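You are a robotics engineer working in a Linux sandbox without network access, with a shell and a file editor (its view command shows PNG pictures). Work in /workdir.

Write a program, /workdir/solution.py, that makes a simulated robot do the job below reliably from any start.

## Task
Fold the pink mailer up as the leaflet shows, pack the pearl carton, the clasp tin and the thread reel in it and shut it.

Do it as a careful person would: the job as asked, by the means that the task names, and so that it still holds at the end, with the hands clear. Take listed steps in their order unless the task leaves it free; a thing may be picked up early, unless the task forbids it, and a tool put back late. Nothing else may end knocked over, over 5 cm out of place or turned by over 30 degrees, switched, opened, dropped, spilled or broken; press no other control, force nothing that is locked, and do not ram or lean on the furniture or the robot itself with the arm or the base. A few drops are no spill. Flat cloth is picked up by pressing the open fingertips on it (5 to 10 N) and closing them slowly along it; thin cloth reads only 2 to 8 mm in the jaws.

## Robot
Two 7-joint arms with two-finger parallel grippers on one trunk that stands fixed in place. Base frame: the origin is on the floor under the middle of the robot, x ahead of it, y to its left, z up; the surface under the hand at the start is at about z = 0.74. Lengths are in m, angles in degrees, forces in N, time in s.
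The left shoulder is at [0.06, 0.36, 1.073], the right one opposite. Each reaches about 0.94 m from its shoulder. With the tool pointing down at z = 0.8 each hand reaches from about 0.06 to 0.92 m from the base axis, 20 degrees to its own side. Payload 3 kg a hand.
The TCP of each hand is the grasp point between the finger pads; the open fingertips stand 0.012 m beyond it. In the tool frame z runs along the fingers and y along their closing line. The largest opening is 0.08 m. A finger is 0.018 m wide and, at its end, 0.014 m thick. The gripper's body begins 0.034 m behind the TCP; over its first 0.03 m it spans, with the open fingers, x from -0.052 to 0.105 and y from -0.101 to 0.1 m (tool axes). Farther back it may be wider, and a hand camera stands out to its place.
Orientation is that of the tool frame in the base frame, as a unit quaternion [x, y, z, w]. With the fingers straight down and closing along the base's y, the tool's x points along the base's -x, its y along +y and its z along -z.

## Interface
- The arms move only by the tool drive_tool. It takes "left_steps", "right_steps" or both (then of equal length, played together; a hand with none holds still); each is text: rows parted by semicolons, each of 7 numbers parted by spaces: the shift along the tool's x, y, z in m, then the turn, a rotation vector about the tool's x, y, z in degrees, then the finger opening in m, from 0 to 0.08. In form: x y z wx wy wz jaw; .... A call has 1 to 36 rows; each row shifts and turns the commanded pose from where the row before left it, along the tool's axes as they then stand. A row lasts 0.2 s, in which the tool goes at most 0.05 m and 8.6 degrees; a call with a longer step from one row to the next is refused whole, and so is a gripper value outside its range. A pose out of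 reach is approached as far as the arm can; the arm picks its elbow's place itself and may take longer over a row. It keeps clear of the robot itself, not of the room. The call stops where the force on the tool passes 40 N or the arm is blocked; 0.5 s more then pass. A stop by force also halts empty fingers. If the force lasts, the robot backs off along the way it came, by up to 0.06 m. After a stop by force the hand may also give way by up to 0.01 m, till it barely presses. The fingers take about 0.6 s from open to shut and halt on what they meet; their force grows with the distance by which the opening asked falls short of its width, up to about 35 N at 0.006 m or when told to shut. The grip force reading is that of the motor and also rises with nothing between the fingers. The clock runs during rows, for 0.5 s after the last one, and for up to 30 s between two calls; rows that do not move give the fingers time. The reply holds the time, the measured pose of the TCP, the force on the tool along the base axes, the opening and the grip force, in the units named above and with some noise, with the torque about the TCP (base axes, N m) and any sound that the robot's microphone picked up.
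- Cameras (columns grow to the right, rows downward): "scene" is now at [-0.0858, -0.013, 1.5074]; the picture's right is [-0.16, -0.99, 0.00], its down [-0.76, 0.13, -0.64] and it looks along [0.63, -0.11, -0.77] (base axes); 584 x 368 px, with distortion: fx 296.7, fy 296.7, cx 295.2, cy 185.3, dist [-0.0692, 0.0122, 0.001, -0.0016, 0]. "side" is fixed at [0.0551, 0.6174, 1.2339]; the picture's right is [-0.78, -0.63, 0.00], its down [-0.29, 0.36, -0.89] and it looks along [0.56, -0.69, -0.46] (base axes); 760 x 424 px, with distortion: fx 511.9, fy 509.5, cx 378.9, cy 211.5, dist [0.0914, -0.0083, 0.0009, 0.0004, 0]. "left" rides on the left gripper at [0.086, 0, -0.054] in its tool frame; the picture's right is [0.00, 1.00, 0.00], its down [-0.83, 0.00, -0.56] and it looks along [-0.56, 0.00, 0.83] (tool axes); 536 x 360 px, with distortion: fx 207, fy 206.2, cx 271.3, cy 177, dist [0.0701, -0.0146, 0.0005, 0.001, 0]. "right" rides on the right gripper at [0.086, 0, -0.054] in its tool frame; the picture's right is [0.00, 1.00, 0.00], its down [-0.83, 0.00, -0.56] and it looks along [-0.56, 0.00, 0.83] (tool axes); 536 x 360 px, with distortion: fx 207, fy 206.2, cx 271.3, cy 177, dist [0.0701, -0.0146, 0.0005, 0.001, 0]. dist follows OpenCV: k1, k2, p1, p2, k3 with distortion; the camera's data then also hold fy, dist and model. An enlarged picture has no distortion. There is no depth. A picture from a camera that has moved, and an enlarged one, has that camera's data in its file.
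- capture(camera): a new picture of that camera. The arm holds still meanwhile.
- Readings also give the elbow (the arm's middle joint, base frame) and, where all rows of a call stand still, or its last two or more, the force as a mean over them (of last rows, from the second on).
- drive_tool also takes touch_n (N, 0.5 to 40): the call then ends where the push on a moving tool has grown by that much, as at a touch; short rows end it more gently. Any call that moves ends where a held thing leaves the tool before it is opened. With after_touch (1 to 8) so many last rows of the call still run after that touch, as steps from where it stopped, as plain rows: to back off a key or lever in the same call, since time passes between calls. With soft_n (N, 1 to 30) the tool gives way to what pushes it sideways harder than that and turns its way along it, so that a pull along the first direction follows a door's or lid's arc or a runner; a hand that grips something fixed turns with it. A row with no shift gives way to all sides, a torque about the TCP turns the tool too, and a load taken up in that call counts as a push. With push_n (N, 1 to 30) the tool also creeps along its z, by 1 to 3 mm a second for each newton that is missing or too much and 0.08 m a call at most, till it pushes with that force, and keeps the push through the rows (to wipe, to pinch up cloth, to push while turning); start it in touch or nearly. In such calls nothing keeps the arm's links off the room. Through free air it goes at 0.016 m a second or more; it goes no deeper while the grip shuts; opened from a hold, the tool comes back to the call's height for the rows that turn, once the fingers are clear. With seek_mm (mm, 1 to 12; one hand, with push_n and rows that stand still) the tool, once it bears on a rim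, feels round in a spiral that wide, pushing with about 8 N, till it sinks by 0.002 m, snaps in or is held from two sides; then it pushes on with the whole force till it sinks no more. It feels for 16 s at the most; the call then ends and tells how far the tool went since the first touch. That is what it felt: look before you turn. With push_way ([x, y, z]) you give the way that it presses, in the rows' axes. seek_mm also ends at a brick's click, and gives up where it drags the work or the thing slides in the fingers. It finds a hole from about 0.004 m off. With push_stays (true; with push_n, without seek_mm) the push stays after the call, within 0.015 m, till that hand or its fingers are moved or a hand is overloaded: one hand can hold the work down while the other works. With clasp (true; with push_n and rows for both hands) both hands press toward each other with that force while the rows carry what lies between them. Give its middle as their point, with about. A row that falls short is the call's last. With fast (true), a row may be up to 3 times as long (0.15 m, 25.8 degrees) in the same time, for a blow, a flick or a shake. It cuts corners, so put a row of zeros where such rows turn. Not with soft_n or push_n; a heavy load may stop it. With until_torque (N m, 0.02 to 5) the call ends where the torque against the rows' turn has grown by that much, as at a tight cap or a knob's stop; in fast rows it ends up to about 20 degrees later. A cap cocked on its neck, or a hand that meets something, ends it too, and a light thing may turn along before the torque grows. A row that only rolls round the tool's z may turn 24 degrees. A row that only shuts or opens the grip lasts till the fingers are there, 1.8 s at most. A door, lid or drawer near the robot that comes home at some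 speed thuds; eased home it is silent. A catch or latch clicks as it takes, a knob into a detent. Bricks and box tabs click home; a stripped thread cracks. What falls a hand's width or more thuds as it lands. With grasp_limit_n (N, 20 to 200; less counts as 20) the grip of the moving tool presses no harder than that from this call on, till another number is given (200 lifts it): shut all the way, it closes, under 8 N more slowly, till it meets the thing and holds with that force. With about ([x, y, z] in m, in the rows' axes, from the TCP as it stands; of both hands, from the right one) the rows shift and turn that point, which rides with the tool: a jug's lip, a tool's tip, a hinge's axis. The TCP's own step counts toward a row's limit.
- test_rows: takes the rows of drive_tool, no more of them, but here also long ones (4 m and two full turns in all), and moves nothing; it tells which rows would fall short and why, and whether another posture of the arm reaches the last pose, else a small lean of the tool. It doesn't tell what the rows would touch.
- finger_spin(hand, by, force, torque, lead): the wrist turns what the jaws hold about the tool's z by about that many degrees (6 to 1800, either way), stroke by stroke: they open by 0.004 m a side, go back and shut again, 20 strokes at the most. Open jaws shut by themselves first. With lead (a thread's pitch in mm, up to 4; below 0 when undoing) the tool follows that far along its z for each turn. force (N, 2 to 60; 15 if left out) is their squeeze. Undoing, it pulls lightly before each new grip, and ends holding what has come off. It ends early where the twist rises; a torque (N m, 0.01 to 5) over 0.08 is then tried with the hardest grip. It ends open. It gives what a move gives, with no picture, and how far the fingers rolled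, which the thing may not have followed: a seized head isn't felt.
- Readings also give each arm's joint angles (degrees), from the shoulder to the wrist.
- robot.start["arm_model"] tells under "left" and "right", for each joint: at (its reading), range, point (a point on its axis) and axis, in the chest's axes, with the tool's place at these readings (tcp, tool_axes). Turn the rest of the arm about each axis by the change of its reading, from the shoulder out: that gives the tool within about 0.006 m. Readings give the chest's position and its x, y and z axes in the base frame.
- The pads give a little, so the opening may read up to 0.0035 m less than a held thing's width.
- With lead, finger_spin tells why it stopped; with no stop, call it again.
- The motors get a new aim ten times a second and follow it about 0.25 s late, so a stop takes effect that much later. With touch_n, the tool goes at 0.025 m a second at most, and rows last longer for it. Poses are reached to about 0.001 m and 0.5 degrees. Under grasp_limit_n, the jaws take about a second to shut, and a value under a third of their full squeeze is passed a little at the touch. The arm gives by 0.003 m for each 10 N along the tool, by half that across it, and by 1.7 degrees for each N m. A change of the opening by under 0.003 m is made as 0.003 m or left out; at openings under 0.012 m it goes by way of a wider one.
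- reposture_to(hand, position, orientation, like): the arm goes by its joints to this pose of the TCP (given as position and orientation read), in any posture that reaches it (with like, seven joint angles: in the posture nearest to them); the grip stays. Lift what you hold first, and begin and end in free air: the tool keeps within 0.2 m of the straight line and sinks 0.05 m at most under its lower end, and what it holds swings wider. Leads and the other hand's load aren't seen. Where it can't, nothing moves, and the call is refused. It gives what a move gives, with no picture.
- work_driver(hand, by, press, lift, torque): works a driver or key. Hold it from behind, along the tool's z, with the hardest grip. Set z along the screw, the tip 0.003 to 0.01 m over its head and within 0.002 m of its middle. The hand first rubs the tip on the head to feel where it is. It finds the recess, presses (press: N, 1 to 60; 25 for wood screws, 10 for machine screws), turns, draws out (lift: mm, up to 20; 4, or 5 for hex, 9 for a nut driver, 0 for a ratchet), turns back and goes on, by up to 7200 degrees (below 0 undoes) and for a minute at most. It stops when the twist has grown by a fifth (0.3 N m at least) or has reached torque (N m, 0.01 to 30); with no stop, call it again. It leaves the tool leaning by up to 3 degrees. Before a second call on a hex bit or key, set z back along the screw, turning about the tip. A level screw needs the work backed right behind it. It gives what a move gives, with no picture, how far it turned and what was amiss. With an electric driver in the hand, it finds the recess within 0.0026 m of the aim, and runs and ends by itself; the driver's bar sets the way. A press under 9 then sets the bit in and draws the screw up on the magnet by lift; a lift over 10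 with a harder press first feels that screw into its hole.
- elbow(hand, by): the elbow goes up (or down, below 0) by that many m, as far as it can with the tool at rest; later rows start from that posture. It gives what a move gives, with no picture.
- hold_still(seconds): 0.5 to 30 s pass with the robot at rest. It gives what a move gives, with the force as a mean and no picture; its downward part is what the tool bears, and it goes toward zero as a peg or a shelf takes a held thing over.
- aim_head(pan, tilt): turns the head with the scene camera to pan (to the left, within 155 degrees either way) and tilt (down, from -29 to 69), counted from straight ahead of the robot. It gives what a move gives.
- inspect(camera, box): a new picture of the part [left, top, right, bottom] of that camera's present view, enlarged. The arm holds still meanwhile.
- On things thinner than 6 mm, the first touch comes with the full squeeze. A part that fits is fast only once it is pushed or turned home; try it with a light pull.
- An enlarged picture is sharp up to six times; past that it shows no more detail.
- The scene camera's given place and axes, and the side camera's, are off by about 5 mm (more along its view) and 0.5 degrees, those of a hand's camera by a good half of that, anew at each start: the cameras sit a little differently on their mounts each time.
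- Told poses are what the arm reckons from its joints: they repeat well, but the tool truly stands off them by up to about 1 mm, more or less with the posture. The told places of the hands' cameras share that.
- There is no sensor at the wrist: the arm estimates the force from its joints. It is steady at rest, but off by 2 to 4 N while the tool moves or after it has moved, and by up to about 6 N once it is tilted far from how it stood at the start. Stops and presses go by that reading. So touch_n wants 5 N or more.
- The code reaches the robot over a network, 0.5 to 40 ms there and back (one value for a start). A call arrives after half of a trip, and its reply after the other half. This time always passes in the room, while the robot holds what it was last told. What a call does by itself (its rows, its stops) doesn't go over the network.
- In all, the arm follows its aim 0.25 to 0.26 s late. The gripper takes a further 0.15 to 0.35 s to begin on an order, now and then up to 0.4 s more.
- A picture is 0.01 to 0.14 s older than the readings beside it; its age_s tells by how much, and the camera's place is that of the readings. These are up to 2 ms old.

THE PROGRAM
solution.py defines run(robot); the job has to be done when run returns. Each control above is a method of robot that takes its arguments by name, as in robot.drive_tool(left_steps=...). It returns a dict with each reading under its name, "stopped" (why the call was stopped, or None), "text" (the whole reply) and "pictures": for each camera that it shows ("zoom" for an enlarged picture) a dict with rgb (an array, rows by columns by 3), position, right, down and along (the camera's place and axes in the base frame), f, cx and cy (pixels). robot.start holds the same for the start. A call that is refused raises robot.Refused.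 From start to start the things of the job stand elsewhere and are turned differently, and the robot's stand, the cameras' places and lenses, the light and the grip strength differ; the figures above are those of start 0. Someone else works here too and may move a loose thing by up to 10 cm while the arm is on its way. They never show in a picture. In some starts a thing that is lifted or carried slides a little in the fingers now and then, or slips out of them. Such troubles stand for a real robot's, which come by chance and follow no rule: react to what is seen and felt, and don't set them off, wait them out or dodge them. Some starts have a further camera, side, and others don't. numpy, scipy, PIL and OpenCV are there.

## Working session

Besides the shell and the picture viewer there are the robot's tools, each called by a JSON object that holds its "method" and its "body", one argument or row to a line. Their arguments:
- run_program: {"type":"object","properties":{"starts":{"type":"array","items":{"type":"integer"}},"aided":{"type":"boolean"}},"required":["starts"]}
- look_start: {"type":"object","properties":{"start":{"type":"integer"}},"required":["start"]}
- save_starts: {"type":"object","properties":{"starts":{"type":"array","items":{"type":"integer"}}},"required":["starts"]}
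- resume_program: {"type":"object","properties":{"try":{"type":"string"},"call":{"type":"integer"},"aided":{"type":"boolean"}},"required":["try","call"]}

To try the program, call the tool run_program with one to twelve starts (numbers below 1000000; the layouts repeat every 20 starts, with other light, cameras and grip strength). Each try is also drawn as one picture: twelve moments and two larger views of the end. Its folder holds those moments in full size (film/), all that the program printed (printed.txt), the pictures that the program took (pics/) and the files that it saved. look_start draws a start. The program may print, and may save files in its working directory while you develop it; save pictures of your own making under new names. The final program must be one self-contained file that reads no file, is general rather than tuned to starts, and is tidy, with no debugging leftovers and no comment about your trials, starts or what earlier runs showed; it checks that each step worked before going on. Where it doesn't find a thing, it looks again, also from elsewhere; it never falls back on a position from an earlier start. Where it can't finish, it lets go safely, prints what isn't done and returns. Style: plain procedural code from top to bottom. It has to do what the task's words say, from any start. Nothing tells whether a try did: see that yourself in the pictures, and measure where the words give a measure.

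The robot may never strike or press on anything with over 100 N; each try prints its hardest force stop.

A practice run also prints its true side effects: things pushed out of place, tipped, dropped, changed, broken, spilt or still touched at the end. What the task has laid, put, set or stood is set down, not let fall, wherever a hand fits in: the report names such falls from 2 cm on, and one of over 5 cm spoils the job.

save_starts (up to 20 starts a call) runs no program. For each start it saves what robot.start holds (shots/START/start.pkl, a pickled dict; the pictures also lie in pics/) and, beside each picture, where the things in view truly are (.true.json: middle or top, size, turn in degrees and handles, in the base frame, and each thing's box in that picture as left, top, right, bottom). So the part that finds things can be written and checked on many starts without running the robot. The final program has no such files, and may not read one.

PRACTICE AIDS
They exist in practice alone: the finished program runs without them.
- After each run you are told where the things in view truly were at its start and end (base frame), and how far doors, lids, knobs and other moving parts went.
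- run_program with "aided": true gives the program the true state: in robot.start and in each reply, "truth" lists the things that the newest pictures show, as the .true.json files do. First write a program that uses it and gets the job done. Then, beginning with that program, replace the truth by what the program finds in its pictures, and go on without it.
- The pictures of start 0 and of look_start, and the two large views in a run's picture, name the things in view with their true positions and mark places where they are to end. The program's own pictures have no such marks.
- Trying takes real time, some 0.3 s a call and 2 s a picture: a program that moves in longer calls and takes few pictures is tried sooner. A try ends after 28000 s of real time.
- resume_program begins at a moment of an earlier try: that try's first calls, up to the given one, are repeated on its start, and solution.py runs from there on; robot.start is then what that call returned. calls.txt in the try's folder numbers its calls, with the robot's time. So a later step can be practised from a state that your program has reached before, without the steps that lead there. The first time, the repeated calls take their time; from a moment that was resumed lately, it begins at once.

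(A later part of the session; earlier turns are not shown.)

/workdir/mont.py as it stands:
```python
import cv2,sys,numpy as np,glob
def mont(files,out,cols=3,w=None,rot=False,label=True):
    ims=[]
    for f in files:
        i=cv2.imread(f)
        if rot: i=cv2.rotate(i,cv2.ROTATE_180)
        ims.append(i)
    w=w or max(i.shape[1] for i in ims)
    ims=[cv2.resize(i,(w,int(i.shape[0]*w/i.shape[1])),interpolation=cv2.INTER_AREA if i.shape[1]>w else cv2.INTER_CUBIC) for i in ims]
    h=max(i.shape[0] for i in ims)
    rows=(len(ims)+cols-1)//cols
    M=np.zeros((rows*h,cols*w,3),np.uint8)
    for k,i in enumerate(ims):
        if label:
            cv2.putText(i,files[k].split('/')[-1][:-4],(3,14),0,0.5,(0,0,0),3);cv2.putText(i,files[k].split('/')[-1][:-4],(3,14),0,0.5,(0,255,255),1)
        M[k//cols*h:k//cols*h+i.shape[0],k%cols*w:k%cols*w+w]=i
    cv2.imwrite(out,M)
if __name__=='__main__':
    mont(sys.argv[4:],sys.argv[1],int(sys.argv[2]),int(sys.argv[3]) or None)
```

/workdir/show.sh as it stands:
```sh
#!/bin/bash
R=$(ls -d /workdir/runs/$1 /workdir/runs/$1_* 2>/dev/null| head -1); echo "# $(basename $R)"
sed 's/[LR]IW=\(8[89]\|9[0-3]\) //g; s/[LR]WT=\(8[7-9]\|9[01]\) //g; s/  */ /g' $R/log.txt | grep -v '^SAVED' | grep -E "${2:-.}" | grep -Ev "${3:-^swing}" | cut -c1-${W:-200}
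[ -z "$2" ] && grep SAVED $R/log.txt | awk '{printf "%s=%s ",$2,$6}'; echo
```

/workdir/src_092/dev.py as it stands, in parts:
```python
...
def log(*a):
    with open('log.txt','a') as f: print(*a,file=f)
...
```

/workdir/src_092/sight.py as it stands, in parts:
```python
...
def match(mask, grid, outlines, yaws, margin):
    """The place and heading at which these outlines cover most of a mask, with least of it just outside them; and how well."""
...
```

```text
truly, at the end (base frame, m): pink mailer middle [0.49, 0.196, 0.741], turned -91.0 degrees; pearl carton middle [0.491, 0.224, 0.752], turned 178.0 degrees; pink mailer inside top [0.494, 0.196, 0.743], turned -91.0 degrees; clasp tin middle [0.489, 0.17, 0.751], turned -49.0 degrees; thread reel middle [0.489, 0.224, 0.769], turned -49.0 degrees; beige project board middle [0.541, -0.233, 0.745], turned -94.0 degrees; pink mailer right wall top middle [0.489, 0.111, 0.805], turned to 87.6 degrees (shut 90.0, open 0.0); pink mailer right outer wall middle [0.489, 0.108, 0.773], turned to 89.6 degrees (shut 90.0, open 0.0); pink mailer right back ear middle [0.519, 0.111, 0.771], turned to 89.5 degrees (shut 90.0, open 0.0); pink mailer right inner wall middle [0.489, 0.115, 0.774], turned to 91.7 degrees (shut 90.0, open 0.0); pink mailer right front ear middle [0.459, 0.111, 0.772], turned to 89.5 degrees (shut 90.0, open 0.0); pink mailer right lid wing middle [0.49, 0.121, 0.779], turned to 95.5 degrees (shut 90.0, open 0.0); pink mailer left wall top middle [0.491, 0.281, 0.804], turned to 90.9 degrees (shut 90.0, open 0.0); pink mailer left outer wall middle [0.491, 0.285, 0.773], turned to 89.6 degrees (shut 90.0, open 0.0); pink mailer left back ear middle [0.52, 0.281, 0.771], turned to 89.5 degrees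 (shut 90.0, open 0.0); pink mailer left front ear middle [0.46, 0.282, 0.772], turned to 89.5 degrees (shut 90.0, open 0.0)
truly, parts that move: pink mailer back wall turns from 90 (shut) to 0 (open) degrees: -0 at the start, -0 to 136.8 on the way, 91 at the end; pink mailer lid turns from 90 (shut) to 0 (open) degrees: -0 at the start, -6 to 91.5 on the way, 91.5 at the end; pink mailer right lid wing turns from 90 (shut) to 0 (open) degrees: 0 at the start, -18.9 to 162.3 on the way, 95.5 at the end; pink mailer right back ear turns from 90 (shut) to 0 (open) degrees: 0 at the start, -3.1 to 129.5 on the way, 89.5 at the end; pink mailer tuck flap turns from 90 (shut) to 0 (open) degrees: -0 at the start, -0 to 117.6 on the way, 88.1 at the end; pink mailer left lid wing turns from 90 (shut) to 0 (open) degrees: 0 at the start, -0.1 to 162.5 on the way, 95.7 at the end; pink mailer right outer wall turns from 90 (shut) to 0 (open) degrees: -0 at the start, -3.5 to 90.5 on the way, 89.6 at the end; pink mailer left back ear turns from 90 (shut) to 0 (open) degrees: 0 at the start, -1.2 to 139.2 on the way, 89.5 at the end
The mailer is folded up, packed and shut.

start 51: the program ran to its end; ended at 927 s after 376 calls; force stops 0; side effects: none; picture: runs/093_start51/film.png
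truly, at the start (base frame, m): pink mailer middle [0.425, 0.178, 0.741], turned -59.0 degrees; pearl carton middle [0.494, -0.195, 0.759], turned 89.0 degrees; pink mailer inside top [0.428, 0.18, 0.743], turned -59.0 degrees; clasp tin middle [0.575, -0.197, 0.758], turned 85.0 degrees; thread reel middle [0.654, -0.212, 0.758], turned 85.0 degrees; beige project board middle [0.574, -0.202, 0.745], turned 85.0 degrees; teal t-shirt middle [0.656, -0.412, 0.776], its own corners (two of the hem, then the upper outer ends) [[0.66, -0.491, 0.745], [0.652, -0.419, 0.745], [0.754, -0.362, 0.745], [0.579, -0.466, 0.745]], the middle of its top edge [0.679, -0.328, 0.749], 20% lying open; pink mailer back wall middle [0.498, 0.222, 0.741], turned to -0.0 degrees (shut 90.0, open 0.0); white basket middle [0.665, -0.415, 0.782], turned 0.0 degrees; pink mailer right back ear middle [0.553, 0.129, 0.741], turned to 0.0 degrees (shut 90.0, open 0.0); pink mailer lid middle [0.569, 0.266, 0.741], turned to -0.0 degrees (shut 90.0, open 0.0); pink mailer right outer wall middle [0.487, 0.075, 0.741], turned to -0.0 degrees (shut 90.0, open 0.0); pink mailer right lid wing middle [0.622, 0.181, 0.741], turned to 0.0 degrees (shut 90.0, open 0.0); pink mailer left back ear middle [0.44, 0.314, 0.741], turned to 0.0 degrees (shut 90.0, open 0.0); pink mailer right wall top middle [0.505, 0.046, 0.741], turned to 0.0 degrees (shut 90.0, open 0.0); pink mailer front wall middle [0.352, 0.133, 0.741], turned to 0.0 degrees (shut 90.0, open 0.0)
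truly, at the end (base frame, m): pink mailer middle [0.498, 0.2, 0.741], turned -90.0 degrees; pearl carton middle [0.498, 0.234, 0.752], turned 1.0 degrees; pink mailer inside top [0.502, 0.2, 0.743], turned -90.0 degrees; clasp tin middle [0.497, 0.174, 0.751], turned 131.0 degrees; thread reel middle [0.495, 0.23, 0.769], turned 131.0 degrees; beige project board middle [0.575, -0.201, 0.745], turned 85.0 degrees; teal t-shirt middle [0.656, -0.414, 0.776], its own corners (two of the hem, then the upper outer ends) [[0.66, -0.493, 0.745], [0.652, -0.421, 0.745], [0.754, -0.365, 0.745], [0.579, -0.469, 0.745]], the middle of its top edge [0.679, -0.33, 0.749], 21% lying open; white basket middle [0.665, -0.419, 0.782], turned 0.0 degrees; pink mailer right wall top middle [0.498, 0.115, 0.805], turned to 89.3 degrees (shut 90.0, open 0.0); pink mailer right outer wall middle [0.498, 0.112, 0.773], turned to 89.6 degrees (shut 90.0, open 0.0); pink mailer left wall top middle [0.497, 0.286, 0.805], turned to 90.4 degrees (shut 90.0, open 0.0); pink mailer right front ear middle [0.467, 0.115, 0.772], turned to 89.5 degrees (shut 90.0, open 0.0); pink mailer right back ear middle [0.527, 0.115, 0.771], turned to 89.5 degrees (shut 90.0, open 0.0); pink mailer right inner wall middle [0.498, 0.119, 0.774], turned to 90.0 degrees (shut 90.0, open 0.0); pink mailer right lid wing middle [0.499, 0.126, 0.779], turned to 95.8 degrees (shut 90.0, open 0.0); pink mailer left outer wall middle [0.497, 0.289, 0.773], turned to 89.6 degrees (shut 90.0, open 0.0)
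truly, parts that move: pink mailer back wall turns from 90 (shut) to 0 (open) degrees: -0 at the start, -0 to 136.7 on the way, 91 at the end; pink mailer right back ear turns from 90 (shut) to 0 (open) degrees: 0 at the start, -3 to 130 on the way, 89.5 at the end; pink mailer lid turns from 90 (shut) to 0 (open) degrees: -0 at the start, -6.3 to 91.5 on the way, 91.5 at the end; pink mailer right outer wall turns from 90 (shut) to 0 (open) degrees: -0 at the start, -0.4 to 90.4 on the way, 89.6 at the end; pink mailer right lid wing turns from 90 (shut) to 0 (open) degrees: 0 at the start, -21.5 to 161.9 on the way, 95.8 at the end; pink mailer left back ear turns from 90 (shut) to 0 (open) degrees: 0 at the start, -1.2 to 137.7 on the way, 89.5 at the end; pink mailer right wall top turns from 90 (shut) to 0 (open) degrees: 0 at the start, -0.1 to 98.6 on the way, 89.3 at the end; pink mailer front wall turns from 90 (shut) to 0 (open) degrees: 0 at the start, 0 to 129.4 on the way, 89.4 at the end
The mailer is folded up, packed and shut.

start 54: the program ran to its end; ended at 918 s after 377 calls; force stops 0; side effects: none; picture: runs/093_start54/film.png
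truly, at the start (base frame, m): pink mailer middle [0.492, 0.094, 0.741], turned -107.0 degrees; pearl carton middle [0.596, -0.291, 0.759], turned -105.0 degrees; pink mailer inside top [0.496, 0.093, 0.743], turned -107.0 degrees; clasp tin middle [0.519, -0.27, 0.758], turned -109.0 degrees; thread reel middle [0.446, -0.236, 0.758], turned -109.0 degrees; beige project board middle [0.52, -0.265, 0.745], turned -109.0 degrees; pink mailer left outer wall middle [0.528, 0.208, 0.741], turned to -0.0 degrees (shut 90.0, open 0.0); pink mailer left wall top middle [0.539, 0.242, 0.741], turned to 0.0 degrees (shut 90.0, open 0.0); pink mailer left front ear middle [0.445, 0.223, 0.741], turned to -0.0 degrees (shut 90.0, open 0.0); pink mailer left back ear middle [0.605, 0.172, 0.741], turned to 0.0 degrees (shut 90.0, open 0.0); pink mailer front wall middle [0.411, 0.119, 0.741], turned to 0.0 degrees (shut 90.0, open 0.0); pink mailer back wall middle [0.574, 0.068, 0.741], turned to -0.0 degrees (shut 90.0, open 0.0); pink mailer left inner wall middle [0.549, 0.274, 0.741], turned to 0.0 degrees (shut 90.0, open 0.0); pink mailer left lid wing middle [0.684, 0.138, 0.741], turned to 0.0 degrees (shut 90.0, open 0.0); pink mailer right outer wall middle [0.456, -0.021, 0.741], turned to -0.0 degrees (shut 90.0, open 0.0); pink mailer lid middle [0.654, 0.043, 0.741], turned to -0.0 degrees (shut 90.0, open 0.0)
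truly, at the end (base frame, m): pink mailer middle [0.494, 0.205, 0.741], turned -89.0 degrees; pearl carton middle [0.492, 0.235, 0.752], turned -179.0 degrees; pink mailer inside top [0.498, 0.205, 0.743], turned -89.0 degrees; clasp tin middle [0.494, 0.179, 0.751], turned -62.0 degrees; thread reel middle [0.491, 0.235, 0.769], turned -62.0 degrees; beige project board middle [0.521, -0.265, 0.745], turned -109.0 degrees; pink mailer right wall top middle [0.495, 0.12, 0.805], turned to 89.5 degrees (shut 90.0, open 0.0); pink mailer left wall top middle [0.493, 0.291, 0.805], turned to 89.7 degrees (shut 90.0, open 0.0); pink mailer right outer wall middle [0.495, 0.117, 0.773], turned to 89.6 degrees (shut 90.0, open 0.0); pink mailer right front ear middle [0.464, 0.12, 0.772], turned to 89.5 degrees (shut 90.0, open 0.0); pink mailer right back ear middle [0.525, 0.121, 0.771], turned to 89.5 degrees (shut 90.0, open 0.0); pink mailer right inner wall middle [0.495, 0.124, 0.774], turned to 89.9 degrees (shut 90.0, open 0.0); pink mailer left outer wall middle [0.493, 0.294, 0.773], turned to 89.6 degrees (shut 90.0, open 0.0); pink mailer right lid wing middle [0.496, 0.131, 0.779], turned to 97.6 degrees (shut 90.0, open 0.0); pink mailer left back ear middle [0.523, 0.291, 0.771], turned to 89.5 degrees (shut 90.0, open 0.0); pink mailer left front ear middle [0.462, 0.29, 0.772], turned to 89.5 degrees (shut 90.0, open 0.0)
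truly, parts that move: pink mailer left outer wall turns from 90 (shut) to 0 (open) degrees: -0 at the start, -0 to 90.4 on the way, 89.6 at the end; pink mailer left wall top turns from 90 (shut) to 0 (open) degrees: 0 at the start, 0 to 98.7 on the way, 89.7 at the end; pink mailer left front ear turns from 90 (shut) to 0 (open) degrees: -0 at the start, -0 to 140.4 on the way, 89.5 at the end; pink mailer left back ear turns from 90 (shut) to 0 (open) degrees: 0 at the start, -1.2 to 137.6 on the way, 89.5 at the end; pink mailer front wall turns from 90 (shut) to 0 (open) degrees: 0 at the start, 0 to 128.5 on the way, 89.3 at the end; pink mailer back wall turns from 90 (shut) to 0 (open) degrees: -0 at the start, -0 to 136.6 on the way, 91 at the end; pink mailer left inner wall turns from 90 (shut) to 0 (open) degrees: 0 at the start, 0 to 107.2 on the way, 89.6 at the end; pink mailer left lid wing turns from 90 (shut) to 0 (open) degrees: 0 at the start, -0.3 to 165.2 on the way, 98.7 at the end
Pressing the tabs in: the inner wall does not stand upright
The mailer is folded up, packed and shut.

start 56: the program ran to its end; ended at 919 s after 376 calls; force stops 0; side effects: none; picture: runs/093_start56/film.png
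truly, at the start (base frame, m): pink mailer middle [0.473, 0.212, 0.741], turned -165.0 degrees; pearl carton middle [0.418, -0.156, 0.759], turned 3.0 degrees; pink mailer inside top [0.474, 0.208, 0.743], turned -165.0 degrees; clasp tin middle [0.422, -0.236, 0.758], turned -1.0 degrees; thread reel middle [0.411, -0.316, 0.758], turned -1.0 degrees; teal t-shirt middle [0.706, -0.412, 0.776], its own corners (two of the hem, then the upper outer ends) [[0.71, -0.491, 0.745], [0.702, -0.419, 0.745], [0.804, -0.363, 0.745], [0.629, -0.467, 0.745]], the middle of its top edge [0.729, -0.328, 0.749], 20% lying open; pink mailer left inner wall middle [0.656, 0.261, 0.741], turned to 0.0 degrees (shut 90.0, open 0.0); pink mailer left wall top middle [0.623, 0.252, 0.741], turned to 0.0 degrees (shut 90.0, open 0.0); beige project board middle [0.417, -0.236, 0.745], turned -1.0 degrees; pink mailer left outer wall middle [0.589, 0.243, 0.741], turned to -0.0 degrees (shut 90.0, open 0.0); pink mailer left back ear middle [0.6, 0.159, 0.741], turned to 0.0 degrees (shut 90.0, open 0.0); white basket middle [0.715, -0.415, 0.782], turned 0.0 degrees; mailer leaflet middle [0.913, 0.133, 0.873], turned -91.0 degrees; pink mailer left lid wing middle [0.614, 0.074, 0.741], turned to 0.0 degrees (shut 90.0, open 0.0); pink mailer left front ear middle [0.556, 0.321, 0.741], turned to -0.0 degrees (shut 90.0, open 0.0); pink mailer back wall middle [0.495, 0.129, 0.741], turned to -0.0 degrees (shut 90.0, open 0.0)
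truly, at the end (base frame, m): pink mailer middle [0.496, 0.202, 0.741], turned -91.0 degrees; pearl carton middle [0.496, 0.231, 0.752], turned -1.0 degrees; pink mailer inside top [0.5, 0.202, 0.743], turned -91.0 degrees; clasp tin middle [0.497, 0.177, 0.751], turned 43.0 degrees; thread reel middle [0.495, 0.232, 0.769], turned 43.0 degrees; beige project board middle [0.417, -0.236, 0.745], turned -1.0 degrees; teal t-shirt middle [0.706, -0.412, 0.776], its own corners (two of the hem, then the upper outer ends) [[0.71, -0.491, 0.745], [0.702, -0.419, 0.745], [0.804, -0.363, 0.745], [0.629, -0.467, 0.745]], the middle of its top edge [0.729, -0.328, 0.749], 20% lying open; pink mailer right wall top middle [0.495, 0.117, 0.805], turned to 89.4 degrees (shut 90.0, open 0.0); white basket middle [0.715, -0.415, 0.782], turned 0.0 degrees; pink mailer left wall top middle [0.497, 0.287, 0.804], turned to 90.8 degrees (shut 90.0, open 0.0); pink mailer right outer wall middle [0.495, 0.113, 0.773], turned to 89.6 degrees (shut 90.0, open 0.0); pink mailer right back ear middle [0.525, 0.116, 0.771], turned to 89.5 degrees (shut 90.0, open 0.0); pink mailer right front ear middle [0.464, 0.117, 0.772], turned to 89.5 degrees (shut 90.0, open 0.0); pink mailer right inner wall middle [0.495, 0.12, 0.774], turned to 89.9 degrees (shut 90.0, open 0.0); pink mailer right lid wing middle [0.496, 0.128, 0.779], turned to 97.1 degrees (shut 90.0, open 0.0); pink mailer left outer wall middle [0.497, 0.29, 0.773], turned to 89.6 degrees (shut 90.0, open 0.0)
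truly, parts that move: pink mailer left inner wall turns from 90 (shut) to 0 (open) degrees: 0 at the start, 0 to 104.9 on the way, 88.6 at the end; pink mailer left wall top turns from 90 (shut) to 0 (open) degrees: 0 at the start, -0.1 to 98.9 on the way, 90.8 at the end; pink mailer left outer wall turns from 90 (shut) to 0 (open) degrees: -0 at the start, -0 to 90.4 on the way, 89.6 at the end; pink mailer left back ear turns from 90 (shut) to 0 (open) degrees: 0 at the start, -1.3 to 139.2 on the way, 89.5 at the end; pink mailer left lid wing turns from 90 (shut) to 0 (open) degrees: 0 at the start, -0.2 to 164.5 on the way, 98.2 at the end; pink mailer left front ear turns from 90 (shut) to 0 (open) degrees: -0 at the start, -0 to 140.6 on the way, 89.5 at the end; pink mailer back wall turns from 90 (shut) to 0 (open) degrees: -0 at the start, -0 to 136.3 on the way, 91 at the end; pink mailer tuck flap turns from 90 (shut) to 0 (open) degrees: -0 at the start, -0 to 115.6 on the way, 88.1 at the end
The mailer is folded up, packed and shut.

start 57: the program ran to its end; ended at 961 s after 397 calls; force stops 0; side effects: none; picture: runs/093_start57/film.png
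truly, at the start (base frame, m): pink mailer middle [0.596, 0.084, 0.741], turned -74.0 degrees; pearl carton middle [0.49, -0.17, 0.759], turned 23.0 degrees; pink mailer inside top [0.6, 0.085, 0.743], turned -74.0 degrees; clasp tin middle [0.521, -0.244, 0.758], turned 19.0 degrees; thread reel middle [0.539, -0.322, 0.758], turned 19.0 degrees; beige project board middle [0.516, -0.245, 0.745], turned 19.0 degrees; pink mailer left back ear middle [0.646, 0.212, 0.741], turned to 0.0 degrees (shut 90.0, open 0.0); pink mailer back wall middle [0.678, 0.108, 0.741], turned to -0.0 degrees (shut 90.0, open 0.0); pink mailer left outer wall middle [0.562, 0.199, 0.741], turned to -0.0 degrees (shut 90.0, open 0.0); pink mailer left lid wing middle [0.73, 0.228, 0.741], turned to 0.0 degrees (shut 90.0, open 0.0); pink mailer left wall top middle [0.552, 0.232, 0.741], turned to 0.0 degrees (shut 90.0, open 0.0); pink mailer lid middle [0.759, 0.132, 0.741], turned to -0.0 degrees (shut 90.0, open 0.0); pink mailer left inner wall middle [0.542, 0.265, 0.741], turned to 0.0 degrees (shut 90.0, open 0.0); pink mailer left front ear middle [0.485, 0.164, 0.741], turned to -0.0 degrees (shut 90.0, open 0.0); teal t-shirt middle [0.806, -0.412, 0.776], its own corners (two of the hem, then the upper outer ends) [[0.81, -0.491, 0.745], [0.802, -0.419, 0.745], [0.904, -0.362, 0.745], [0.729, -0.466, 0.745]], the middle of its top edge [0.829, -0.328, 0.749], 20% lying open; pink mailer front wall middle [0.514, 0.06, 0.741], turned to 0.0 degrees (shut 90.0, open 0.0)
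truly, at the end (base frame, m): pink mailer middle [0.522, 0.197, 0.741], turned -91.0 degrees; pearl carton middle [0.524, 0.226, 0.752], turned -1.0 degrees; pink mailer inside top [0.526, 0.197, 0.743], turned -91.0 degrees; clasp tin middle [0.523, 0.172, 0.751], turned 64.0 degrees; thread reel middle [0.522, 0.226, 0.769], turned 19.0 degrees; beige project board middle [0.518, -0.244, 0.745], turned 19.0 degrees; pink mailer right wall top middle [0.521, 0.111, 0.805], turned to 87.9 degrees (shut 90.0, open 0.0); pink mailer right outer wall middle [0.521, 0.108, 0.773], turned to 89.6 degrees (shut 90.0, open 0.0); pink mailer right front ear middle [0.49, 0.112, 0.772], turned to 89.5 degrees (shut 90.0, open 0.0); pink mailer right inner wall middle [0.521, 0.115, 0.774], turned to 91.4 degrees (shut 90.0, open 0.0); pink mailer right back ear middle [0.551, 0.111, 0.771], turned to 89.5 degrees (shut 90.0, open 0.0); pink mailer right lid wing middle [0.522, 0.123, 0.779], turned to 98.8 degrees (shut 90.0, open 0.0); pink mailer left wall top middle [0.524, 0.282, 0.804], turned to 90.9 degrees (shut 90.0, open 0.0); pink mailer left outer wall middle [0.524, 0.285, 0.773], turned to 89.6 degrees (shut 90.0, open 0.0); pink mailer left front ear middle [0.493, 0.282, 0.772], turned to 89.5 degrees (shut 90.0, open 0.0); pink mailer left inner wall middle [0.524, 0.278, 0.773], turned to 88.5 degrees (shut 90.0, open 0.0)
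truly, parts that move: pink mailer left back ear turns from 90 (shut) to 0 (open) degrees: 0 at the start, -1.3 to 139.9 on the way, 89.5 at the end; pink mailer back wall turns from 90 (shut) to 0 (open) degrees: -0 at the start, -1.4 to 136.2 on the way, 91 at the end; pink mailer left outer wall turns from 90 (shut) to 0 (open) degrees: -0 at the start, -0 to 90.4 on the way, 89.6 at the end; pink mailer left lid wing turns from 90 (shut) to 0 (open) degrees: 0 at the start, -0.2 to 162.1 on the way, 96.8 at the end; pink mailer left wall top turns from 90 (shut) to 0 (open) degrees: 0 at the start, 0 to 99.2 on the way, 90.9 at the end; pink mailer lid turns from 90 (shut) to 0 (open) degrees: -0 at the start, -6.3 to 91.5 on the way, 91.5 at the end; pink mailer left inner wall turns from 90 (shut) to 0 (open) degrees: 0 at the start, 0 to 104.8 on the way, 88.5 at the end; pink mailer left front ear turns from 90 (shut) to 0 (open) degrees: -0 at the start, -0 to 143.1 on the way, 89.5 at the end
Pressing the tabs in: the inner wall does not stand upright
Trying to pack the thread reel: the thread reel is not in the jaws
The mailer is folded up, packed and shut.

start 58: the program ran to its end; ended at 897 s after 357 calls; force stops 0; side effects: none; picture: runs/093_start58/film.png
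truly, at the start (base frame, m): pink mailer middle [0.521, 0.208, 0.741], turned -89.0 degrees; pearl carton middle [0.527, -0.175, 0.759], turned -9.0 degrees; pink mailer inside top [0.525, 0.208, 0.743], turned -89.0 degrees; clasp tin middle [0.514, -0.254, 0.758], turned -13.0 degrees; thread reel middle [0.488, -0.33, 0.758], turned -13.0 degrees; pink mailer left back ear middle [0.604, 0.318, 0.741], turned to 0.0 degrees (shut 90.0, open 0.0); pink mailer back wall middle [0.606, 0.209, 0.741], turned to -0.0 degrees (shut 90.0, open 0.0); pink mailer left outer wall middle [0.52, 0.328, 0.741], turned to -0.0 degrees (shut 90.0, open 0.0); pink mailer left wall top middle [0.519, 0.363, 0.741], turned to 0.0 degrees (shut 90.0, open 0.0); pink mailer left lid wing middle [0.69, 0.31, 0.741], turned to 0.0 degrees (shut 90.0, open 0.0); pink mailer lid middle [0.69, 0.21, 0.741], turned to -0.0 degrees (shut 90.0, open 0.0); pink mailer left inner wall middle [0.519, 0.397, 0.741], turned to 0.0 degrees (shut 90.0, open 0.0); beige project board middle [0.509, -0.253, 0.745], turned -13.0 degrees; pink mailer left front ear middle [0.436, 0.316, 0.741], turned to -0.0 degrees (shut 90.0, open 0.0); pink mailer front wall middle [0.436, 0.207, 0.741], turned to 0.0 degrees (shut 90.0, open 0.0); pink mailer right back ear middle [0.606, 0.1, 0.741], turned to 0.0 degrees (shut 90.0, open 0.0)
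truly, at the end (base frame, m): pink mailer middle [0.537, 0.196, 0.741], turned -90.0 degrees; pearl carton middle [0.537, 0.225, 0.752], turned -1.0 degrees; pink mailer inside top [0.541, 0.196, 0.743], turned -90.0 degrees; clasp tin middle [0.536, 0.171, 0.751], turned 32.0 degrees; thread reel middle [0.535, 0.224, 0.769], turned 31.0 degrees; beige project board middle [0.51, -0.253, 0.745], turned -13.0 degrees; pink mailer right wall top middle [0.537, 0.11, 0.805], turned to 87.9 degrees (shut 90.0, open 0.0); pink mailer right outer wall middle [0.537, 0.107, 0.773], turned to 89.6 degrees (shut 90.0, open 0.0); pink mailer right front ear middle [0.506, 0.111, 0.772], turned to 89.5 degrees (shut 90.0, open 0.0); pink mailer right inner wall middle [0.537, 0.114, 0.774], turned to 91.4 degrees (shut 90.0, open 0.0); pink mailer right back ear middle [0.566, 0.11, 0.771], turned to 89.5 degrees (shut 90.0, open 0.0); pink mailer right lid wing middle [0.538, 0.122, 0.779], turned to 97.8 degrees (shut 90.0, open 0.0); pink mailer left wall top middle [0.538, 0.281, 0.805], turned to 90.4 degrees (shut 90.0, open 0.0); pink mailer left outer wall middle [0.538, 0.284, 0.773], turned to 89.6 degrees (shut 90.0, open 0.0); pink mailer left front ear middle [0.507, 0.281, 0.772], turned to 89.5 degrees (shut 90.0, open 0.0); pink mailer left inner wall middle [0.538, 0.277, 0.773], turned to 88.9 degrees (shut 90.0, open 0.0)
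truly, parts that move: pink mailer left back ear turns from 90 (shut) to 0 (open) degrees: 0 at the start, -1.3 to 138.7 on the way, 89.5 at the end; pink mailer back wall turns from 90 (shut) to 0 (open) degrees: -0 at the start, -0.7 to 136.2 on the way, 91 at the end; pink mailer left outer wall turns from 90 (shut) to 0 (open) degrees: -0 at the start, -0 to 90.4 on the way, 89.6 at the end; pink mailer left wall top turns from 90 (shut) to 0 (open) degrees: 0 at the start, 0 to 99.3 on the way, 90.4 at the end; pink mailer left lid wing turns from 90 (shut) to 0 (open) degrees: 0 at the start, -0.2 to 163.5 on the way, 96.2 at the end; pink mailer lid turns from 90 (shut) to 0 (open) degrees: -0 at the start, -6 to 91.5 on the way, 91.5 at the end; pink mailer left inner wall turns from 90 (shut) to 0 (open) degrees: 0 at the start, 0 to 102.6 on the way, 88.9 at the end; pink mailer left front ear turns from 90 (shut) to 0 (open) degrees: -0 at the start, -0 to 142.9 on the way, 89.5 at the end
The mailer is folded up, packed and shut.

start 59: the program ran to its end; ended at 914 s after 374 calls; force stops 0; side effects: none; picture: runs/093_start59/film.png
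truly, at the start (base frame, m): pink mailer middle [0.479, 0.087, 0.741], turned -110.0 degrees; pearl carton middle [0.435, -0.226, 0.759], turned 92.0 degrees; pink mailer inside top [0.483, 0.086, 0.743], turned -110.0 degrees; clasp tin middle [0.515, -0.224, 0.758], turned 88.0 degrees; thread reel middle [0.595, -0.236, 0.758], turned 88.0 degrees; pink mailer left outer wall middle [0.521, 0.2, 0.741], turned to -0.0 degrees (shut 90.0, open 0.0); pink mailer left back ear middle [0.596, 0.16, 0.741], turned to 0.0 degrees (shut 90.0, open 0.0); pink mailer left wall top middle [0.533, 0.233, 0.741], turned to 0.0 degrees (shut 90.0, open 0.0); pink mailer back wall middle [0.56, 0.058, 0.741], turned to -0.0 degrees (shut 90.0, open 0.0); pink mailer left front ear middle [0.438, 0.219, 0.741], turned to -0.0 degrees (shut 90.0, open 0.0); pink mailer front wall middle [0.399, 0.117, 0.741], turned to 0.0 degrees (shut 90.0, open 0.0); pink mailer left inner wall middle [0.545, 0.265, 0.741], turned to 0.0 degrees (shut 90.0, open 0.0); pink mailer left lid wing middle [0.673, 0.123, 0.741], turned to 0.0 degrees (shut 90.0, open 0.0); pink mailer lid middle [0.638, 0.029, 0.741], turned to -0.0 degrees (shut 90.0, open 0.0); pink mailer right outer wall middle [0.438, -0.025, 0.741], turned to -0.0 degrees (shut 90.0, open 0.0); pink mailer right back ear middle [0.52, -0.044, 0.741], turned to 0.0 degrees (shut 90.0, open 0.0)
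truly, at the end (base frame, m): pink mailer middle [0.494, 0.201, 0.741], turned -91.0 degrees; pearl carton middle [0.494, 0.228, 0.752], turned 0.0 degrees; pink mailer inside top [0.498, 0.201, 0.743], turned -91.0 degrees; clasp tin middle [0.493, 0.174, 0.751], turned 132.0 degrees; thread reel middle [0.492, 0.229, 0.769], turned 132.0 degrees; beige project board middle [0.515, -0.229, 0.745], turned 88.0 degrees; pink mailer right wall top middle [0.493, 0.116, 0.805], turned to 87.6 degrees (shut 90.0, open 0.0); pink mailer right outer wall middle [0.493, 0.112, 0.773], turned to 89.6 degrees (shut 90.0, open 0.0); pink mailer left wall top middle [0.496, 0.286, 0.805], turned to 89.4 degrees (shut 90.0, open 0.0); pink mailer right back ear middle [0.523, 0.115, 0.771], turned to 89.5 degrees (shut 90.0, open 0.0); pink mailer right inner wall middle [0.493, 0.119, 0.774], turned to 91.7 degrees (shut 90.0, open 0.0); pink mailer right front ear middle [0.463, 0.116, 0.772], turned to 89.5 degrees (shut 90.0, open 0.0); pink mailer right lid wing middle [0.495, 0.126, 0.779], turned to 95.7 degrees (shut 90.0, open 0.0); pink mailer left outer wall middle [0.496, 0.289, 0.773], turned to 89.6 degrees (shut 90.0, open 0.0); teal t-shirt middle [0.706, -0.462, 0.776], its own corners (two of the hem, then the upper outer ends) [[0.71, -0.541, 0.745], [0.702, -0.469, 0.745], [0.804, -0.412, 0.745], [0.629, -0.516, 0.745]], the middle of its top edge [0.729, -0.378, 0.749], 20% lying open; pink mailer left front ear middle [0.465, 0.286, 0.772], turned to 89.5 degrees (shut 90.0, open 0.0)
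truly, parts that move: pink mailer left outer wall turns from 90 (shut) to 0 (open) degrees: -0 at the start, -0 to 90.4 on the way, 89.6 at the end; pink mailer left back ear turns from 90 (shut) to 0 (open) degrees: 0 at the start, -1.2 to 138 on the way, 89.5 at the end; pink mailer left wall top turns from 90 (shut) to 0 (open) degrees: 0 at the start, 0 to 99.1 on the way, 89.4 at the end; pink mailer back wall turns from 90 (shut) to 0 (open) degrees: -0 at the start, -0 to 136.4 on the way, 91 at the end; pink mailer left front ear turns from 90 (shut) to 0 (open) degrees: -0 at the start, -0 to 141.3 on the way, 89.5 at the end; pink mailer front wall turns from 90 (shut) to 0 (open) degrees: 0 at the start, 0 to 129.1 on the way, 89.4 at the end; pink mailer left inner wall turns from 90 (shut) to 0 (open) degrees: 0 at the start, 0 to 109.6 on the way, 89.9 at the end; pink mailer left lid wing turns from 90 (shut) to 0 (open) degrees: 0 at the start, 0 to 163.1 on the way, 97.3 at the end
The mailer is folded up, packed and shut.
```

```bash
cd /workdir && for s in 42 43 44 45 48 49 51 54 56 57 58 59; do R=runs/093_start$s; echo "$s $(grep '^alone' $R/log.txt | sed 's/  */ /g' | cut -d' ' -f8-11) | gl $(grep glance $R/log.txt | awk '{print $3, $(NF-2)}') | clicks $(grep CLICKS $R/log.txt | awk '{printf "%s ",$2}') | again $(grep -c AGAIN $R/log.txt) | $(grep '^end' $R/log.txt | grep -oE ' (L|TF|FW)=[-0-9]+' | tr -d '\n') | side $(grep 'LOOK side' $R/log.txt | awk '{print $3,$NF}') | minlook $(grep '^LOOK [0-9]' $R/log.txt | awk '{print $2}' | sort -n | head -1) | elbow $(grep ELBOW $R/log.txt | tr '\n' ' ') $(grep -c leant $R/log.txt)"; done; W=200 ./show.sh 093_start43 'squeeze|AGAIN|press|open|home|p110|CLICKS'
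```

```text
42 g2.8 BW=86 FW=91 LBE=76 | gl 0.60 87 | clicks 2 2  | again 0 |  FW=89 L=92 TF=88 | side 0.87 91 | minlook  | elbow  0
43 g2.7 BW=85 FW=91 LBE=77 | gl 0.57 86 | clicks 2 2  | again 4 |  FW=89 L=92 TF=88 | side 0.81 91 | minlook  | elbow  0
44 g2.7 BW=86 FW=91 LBE=76 | gl 0.61 86 | clicks 2 2  | again 0 |  FW=89 L=92 TF=88 | side 0.79 90 | minlook  | elbow  0
45 g3.0 BW=87 FW=91 LBE=76 | gl 0.61 88 | clicks 2 2  | again 2 |  FW=89 L=92 TF=88 | side 0.70 157 | minlook  | elbow  0
48 g2.7 BW=86 FW=91 LBE=78 | gl 0.57 87 | clicks 2 2  | again 2 |  FW=89 L=92 TF=88 | side 0.81 92 | minlook  | elbow  0
49 g2.9 BW=86 FW=91 LBE=78 | gl 0.61 87 | clicks 2 2  | again 0 |  FW=89 L=92 TF=88 | side 0.78 90 | minlook  | elbow ELBOW -393 reposture_to  0
51 g2.8 BW=86 FW=91 LBE=77 | gl 0.53 87 | clicks 2 2  | again 0 |  FW=89 L=92 TF=88 | side 0.92 91 | minlook  | elbow  0
54 g2.8 BW=86 FW=91 LBE=77 | gl 0.61 88 | clicks 2 2  | again 1 |  FW=89 L=92 TF=88 | side 0.82 92 | minlook  | elbow  0
56 g3.0 BW=86 FW=91 LBE=76 | gl 0.58 87 | clicks 2 2  | again 0 |  FW=89 L=92 TF=88 | side 0.75 92 | minlook  | elbow  0
57 g2.6 BW=85 FW=91 LBE=77 | gl 0.62 86 | clicks 2 2  | again 1 |  FW=89 L=92 TF=88 | side 0.82 91 | minlook  | elbow  0
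58 g3.0 BW=86 FW=91 LBE=77 | gl 0.61 88 | clicks 2 2  | again 0 |  FW=89 L=92 TF=88 | side 0.86 91 | minlook  | elbow  0
59 g2.9 BW=86 FW=91 LBE=77 | gl 0.60 88 | clicks 2 2  | again 0 |  FW=89 L=92 TF=88 | side 0.76 91 | minlook  | elbow  0
# 093_start43
p110 l[-74.2 -53.7 19.7] F[-3 -1 5] g2.7 r[39.3 -1.0 57.2] F[-0 -1 5] g79.6 FW=91 LBE=75 M(-1 1 1 y1 t0) RIW=11 RWT=95 
squeeze l[-74.3 -53.0 19.6] F[-1 -2 9] g2.7 r[84.1 1.7 26.2] F[-2 0 0] g9.7 FW=91 LBE=74 M(-1 1 2 y-0 t0) RIW=100 RWT=81 heard: click, click
press r[83.9 1.8 20.5] F[4 -5 21] g9.4 BW=88 FW=91 LBE=74 M(-1 2 1 y1 t0) RIW=98 RWT=82 
open r[82.7 1.9 19.6] F[2 -5 20] g20.7 BW=88 FW=91 LBE=74 M(-1 2 1 y1 t0) 
home r[82.3 2.3 19.6] F[4 -8 26] g20.7 BW=88 FW=91 M(-1 2 1 y1 t0) 
CLICKS 2
p110 l[-39.3 -0.6 56.8] F[-3 -1 2] g80.0 r[54.7 -56.2 41.6] F[1 -1 0] g2.7 FW=87 LIW=11 LWT=96 M(0 -0 2 y-0 t0) 
squeeze l[-84.2 1.8 26.1] F[-1 -0 2] g17.2 r[206.0 -88.7 117.8] F[-2 -1 -1] g39.8 BW=88 FW=88 LWT=78 M(-4 -1 2 y-0 t0) 
AGAIN the inner wall does not stand upright
squeeze l[-84.2 1.1 26.1] F[-1 -1 0] g12.9 r[205.9 -88.7 117.8] F[-2 -1 -1] g39.8 BW=88 FW=88 LIW=104 LWT=70 M(-2 -1 2 y-0 t0) 
AGAIN the inner wall does not stand upright
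squeeze l[-84.2 1.4 25.7] F[-0 0 0] g12.5 r[205.9 -88.6 117.8] F[-2 -1 -1] g39.8 BW=88 FW=88 LIW=104 LWT=70 M(-1 -1 2 y-0 t0) 
AGAIN the inner wall does not stand upright
squeeze l[-84.4 1.6 25.8] F[-1 -1 1] g12.1 r[205.9 -88.7 117.8] F[-1 -0 -1] g39.8 BW=88 FW=88 LIW=106 LWT=70 M(-1 -1 2 y-0 t0) 
AGAIN the inner wall does not stand upright
squeeze l[-84.5 1.4 25.7] F[-1 -1 0] g10.1 r[205.9 -88.6 117.8] F[-1 -0 -0] g39.8 BW=88 FW=88 LIW=109 LWT=69 M(0 -0 2 y-0 t0) 
press l[-84.4 2.5 20.5] F[-4 -5 22] g9.4 BW=89 FW=89 LIW=97 LWT=84 M(0 -0 1 y-0 t0) 
open l[-84.1 2.8 19.8] F[-1 -4 21] g19.5 BW=89 FW=89 M(0 -0 1 y-0 t0) 
home l[-84.2 2.8 19.8] F[-0 -5 26] g19.5 BW=89 FW=89 M(0 -0 2 y-0 t0) 
CLICKS 2
```

View /workdir/runs/093_start57/film.png

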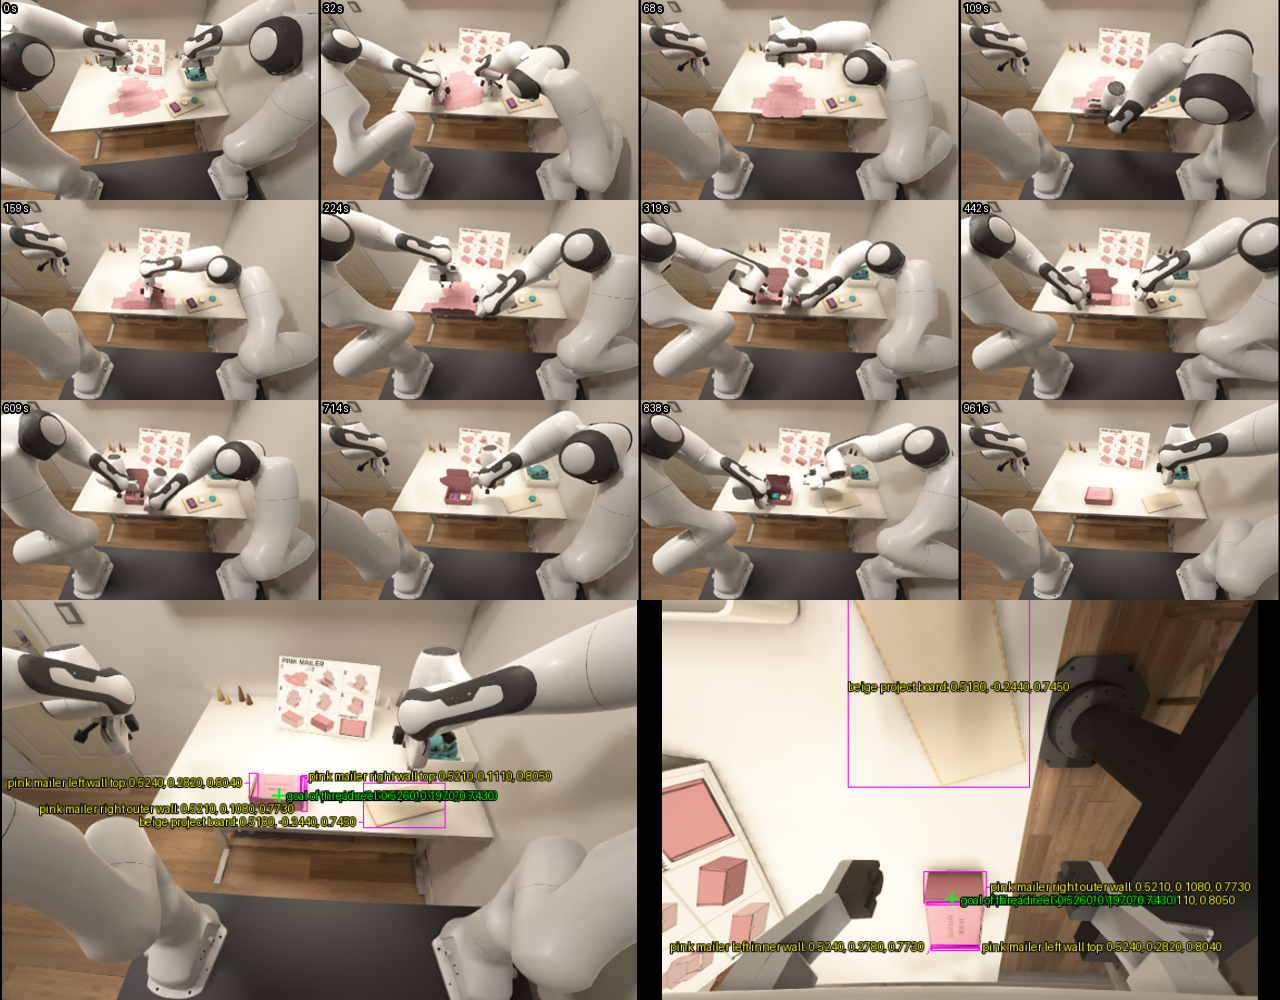

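```bash
cd /workdir && for s in 45 48 54 57; do W=200 ./show.sh 093_start$s 'squeeze|CLICKS' | sed 's/M(.*)//; s/F\[[^]]*\]//g'; done; for s in 42 57; do W=200 ./show.sh 093_start$s 'reel|TROUBLE' ; done; grep -h '^LOOK  ' runs/093_*/log.txt | awk '{print $2}' | sort -n | head -8 | tr '\n' ' '; grep -h '^TEXT' runs/093_*/log.txt | cut -d' ' -f3- | sed 's/row [0-9]*//' | cut -c1-100 | sort | uniq -c
```

```text
# 093_start45
squeeze l[-72.9 -52.5 19.6]  g3.0 r[83.6 1.7 26.3]  g13.8 BW=84 FW=90 LBE=73  RIW=100 RWT=73 
squeeze l[-73.6 -52.4 19.6]  g3.0 r[84.8 2.0 25.1]  g10.3 BW=83 FW=90 LBE=73  RIW=109 RWT=69 
CLICKS 2
squeeze l[-84.0 2.1 25.2]  g13.1 r[205.3 -88.8 117.5]  g39.8 BW=88 FW=88 LIW=104 LWT=70  
squeeze l[-84.2 1.9 24.7]  g9.2 r[205.2 -88.8 117.5]  g39.8 BW=87 FW=87 LIW=108 LWT=72  
CLICKS 2

# 093_start48
squeeze l[-72.3 -52.9 19.8]  g2.7 r[83.5 1.0 26.4]  g10.5 BW=84 FW=90 LBE=73  RIW=109 RWT=70 
CLICKS 2
squeeze l[-84.2 2.5 26.3]  g13.9 r[205.9 -88.8 117.9]  g39.9 BW=88 FW=88 LIW=101 LWT=72  
squeeze l[-84.3 2.5 25.5]  g12.0 r[205.9 -88.7 117.8]  g39.9 BW=88 FW=88 LIW=106 LWT=70  
squeeze l[-83.9 1.9 25.0]  g10.3 r[205.9 -88.7 117.8]  g39.9 BW=88 FW=88 LIW=109 LWT=69  
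CLICKS 2

# 093_start54
squeeze l[-74.0 -52.9 19.3]  g2.8 r[84.7 2.3 26.1]  g9.5 FW=91 LBE=74  RIW=100 RWT=80 heard: click, click
CLICKS 2
squeeze l[-83.9 1.9 25.6]  g16.4 r[205.6 -88.6 117.5]  g39.9 BW=88 FW=88 LIW=94 LWT=75  
squeeze l[-84.4 2.0 24.7]  g9.5 r[205.6 -88.5 117.5]  g39.9 BW=88 FW=88 LIW=107 LWT=73  
CLICKS 2

# 093_start57
squeeze l[-73.3 -52.4 20.0]  g2.6 r[83.5 1.8 26.9]  g11.6 BW=86 FW=91 LBE=76  RIW=106 RWT=70 
squeeze l[-73.3 -52.8 19.9]  g2.6 r[84.8 2.0 24.8]  g9.6 BW=88 FW=91 LBE=76  RIW=100 RWT=81 heard: click, click
CLICKS 2
squeeze l[-84.8 1.9 24.8]  g9.6 r[206.0 -88.8 117.5]  g39.9 BW=89 FW=89 LIW=99 LWT=81  heard: click, click
CLICKS 2

# 093_start42
== pack the thread reel t=716
GOOD thread reel 0.94 [ 489. -190. 0.] [ 481. -182. 0.] (array([ 481., -183., 758.]), -87.0)
TROUBLE the thread reel is not in the jaws ['pack:1085']
INSIDE thread reel 0.00 (array([ 548., -170., 758.]), -86.0)
GOOD thread reel 0.92 [ 549. -168. 0.] [ 547. -168. 0.] (array([ 548., -170., 758.]), -86.0)
INSIDE thread reel 1.00 (array([536., 233., 769.]), -87.0)

# 093_start57
== pack the thread reel t=714
GOOD thread reel 0.95 [ 531. -322. 0.] [ 539. -322. 0.] (array([ 540., -322., 758.]), 19.0)
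TROUBLE the thread reel is not in the jaws ['pack:1085']
INSIDE thread reel 0.00 (array([ 528., -223., 758.]), 19.0)
GOOD thread reel 0.90 [ 529. -222. 0.] [ 527. -222. 0.] (array([ 528., -223., 758.]), 19.0)
INSIDE thread reel 1.00 (array([522., 225., 769.]), 19.0)

0.60 0.60 0.61 0.61 0.62 0.63 0.63 0.64      22 stopped in  (left hand): the held thing left the tool; the commanded pose is now the measured one
     15 stopped in  (right hand): the held thing left the tool; the commanded pose is now the measured one
```

```bash
cd /workdir && python3 - <<'EOF'
import glob,re,collections,numpy as np
d=collections.defaultdict(list)
for f in sorted(glob.glob('runs/093_*/log.txt')):
    st=None
    for l in open(f):
        if l.startswith('=='): st=l[3:].split(' t=')[0]
        m=re.match(r'LOOK (\w*) ([\d.]+) \[(.*?)\] err \[(.*?)\](.*)',l)
        if m: d[(st,m[1])].append((float(m[2]),np.array(m[4].split(),float),m[5].strip()))
for k,v in d.items():
    s=[x[0] for x in v]; e=np.array([x[1] for x in v])
    a=collections.defaultdict(list)
    for x in v:
        t=x[2].split()
        for n,val in zip(t[::2],t[1::2]): a[n].append(int(val))
    print(k[0][:24].ljust(24),k[1].ljust(6),len(v),'share %.2f-%.2f'%(min(s),max(s)),'maxerr',np.abs(e).max(0),*['%s %d..%d'%(n,min(x),max(x)) for n,x in a.items()])
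EOF
```

```text
find the things                 12 share 0.63-0.92 maxerr [ 8.4 10.7  0.9]
lift the front wall             89 share 0.60-0.92 maxerr [ 8.4 11.6  0.9] F 57..126
stand the front wall up         12 share 0.89-0.92 maxerr [2.4 3.  0.6] F 58..148
stand the back wall up          12 share 0.82-0.87 maxerr [2.3 3.4 0.6] B 80..81 L 0..1
fold the first ear in           12 share 0.80-0.92 maxerr [1.8 3.2 0.3] B 69..70 L -2..-1 LBE 75..78
close the right side     glance 12 share 0.53-0.62 maxerr [1.6 2.7 1. ] B 86..88 L -1..0
close the right side            12 share 0.81-0.88 maxerr [2.4 2.4 0.5] RO 89..90 L -2..1
close the left side             12 share 0.79-0.85 maxerr [2.4 2.6 0.6] LO 89..90 L 0..1
pack the pearl carton    put    12 share 0.79-0.88 maxerr [2.7 2.8 0.6]
pack the clasp tin       put    12 share 0.77-0.87 maxerr [3.  2.4 0.6]
pack the thread reel            2 share 0.83-0.85 maxerr [0.8 0.8 0.3]
pack the thread reel     put    12 share 0.80-0.87 maxerr [3.2 2.1 0.7]
fold the flap and the ri        12 share 0.79-0.85 maxerr [2.3 2.8 0.6] L 1..2 T 36..40 RW 140..163
fold the left wing              12 share 0.82-0.89 maxerr [2.4 2.2 0.5] L 0..2 LW 95..99
shut the lid                    12 share 0.72-0.86 maxerr [2.5 2.4 0.6]
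shut the lid             side   12 share 0.70-0.92 maxerr [3.4 8.3 1.7] L 90..157
```

```bash
cd /workdir && grep -H -E '^LOOK  0\.6' runs/093_*/log.txt | cut -c6-110; ls runs/093_start45/pics | head -12
```

```text
093_start42/log.txt:LOOK  0.66 [484.3 166.6 -89.4] err [ 0.7 -0.6 -0.6] F 119
093_start45/log.txt:LOOK  0.68 [ 492.8  235.2 -128.4] err [ 6.2 -3.2  0.4]
093_start45/log.txt:LOOK  0.67 [497.1 205.3 -92.9] err [ 5.9 -3.3 -0.1]
093_start45/log.txt:LOOK  0.67 [497.1 205.4 -92.9] err [ 5.9 -3.4 -0.1]
093_start48/log.txt:LOOK  0.63 [605.1 104.1 -16.4] err [-6.1  7.9 -0.6]
093_start48/log.txt:LOOK  0.63 [605.1 104.  -16.4] err [-6.1  8.  -0.6]
093_start48/log.txt:LOOK  0.65 [589.  155.  -16.2] err [-6.   7.   0.2]
093_start48/log.txt:LOOK  0.61 [585.  166.2 -45.4] err [-7.   6.8 -0.6]
093_start48/log.txt:LOOK  0.60 [580.7 204.8 -81.8] err [-6.7  6.2 -0.2]
093_start48/log.txt:LOOK  0.60 [560.8 201.4 -88.3] err [-5.8  6.6  0.3]
093_start48/log.txt:LOOK  0.62 [560.8 201.4 -88.2] err [-5.8  6.6  0.2]
093_start48/log.txt:LOOK  0.61 [489.7 159.3 -87.5] err [-5.7  6.7 -0.5]
093_start48/log.txt:LOOK  0.64 [486.8 163.5 -87.6] err [-0.8  2.5 -0.4] F 61
093_start49/log.txt:LOOK  0.69 [535.4 148.9 -38.6] err [3.6 9.1 0.6]
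093_start58/log.txt:LOOK  0.64 [480.4 151.6 -89.5] err [0.6 0.4 0.5] F 126
000_left.json
000_left.png
000_right.json
000_right.png
000_scene.json
000_scene.png
000_side.json
000_side.png
002_scene.json
002_scene.png
003_zoom.json
003_zoom.png
```

```bash
cd /workdir && ls runs/093_start48/pics | grep png | head -14 | tr '\n' ' '; python3 mont.py pics/a.png 2 620 runs/093_start48/pics/000_scene.png $(ls runs/093_start48/pics/*zoom.png | sed -n '4p;9p') $(ls runs/093_start45/pics/*zoom.png | sed -n '8p')
```

```text
000_left.png 000_right.png 000_scene.png 000_side.png 002_scene.png 003_zoom.png 004_zoom.png 005_zoom.png 009_zoom.png 010_zoom.png 020_zoom.png 031_zoom.png 041_zoom.png 051_zoom.png 
```

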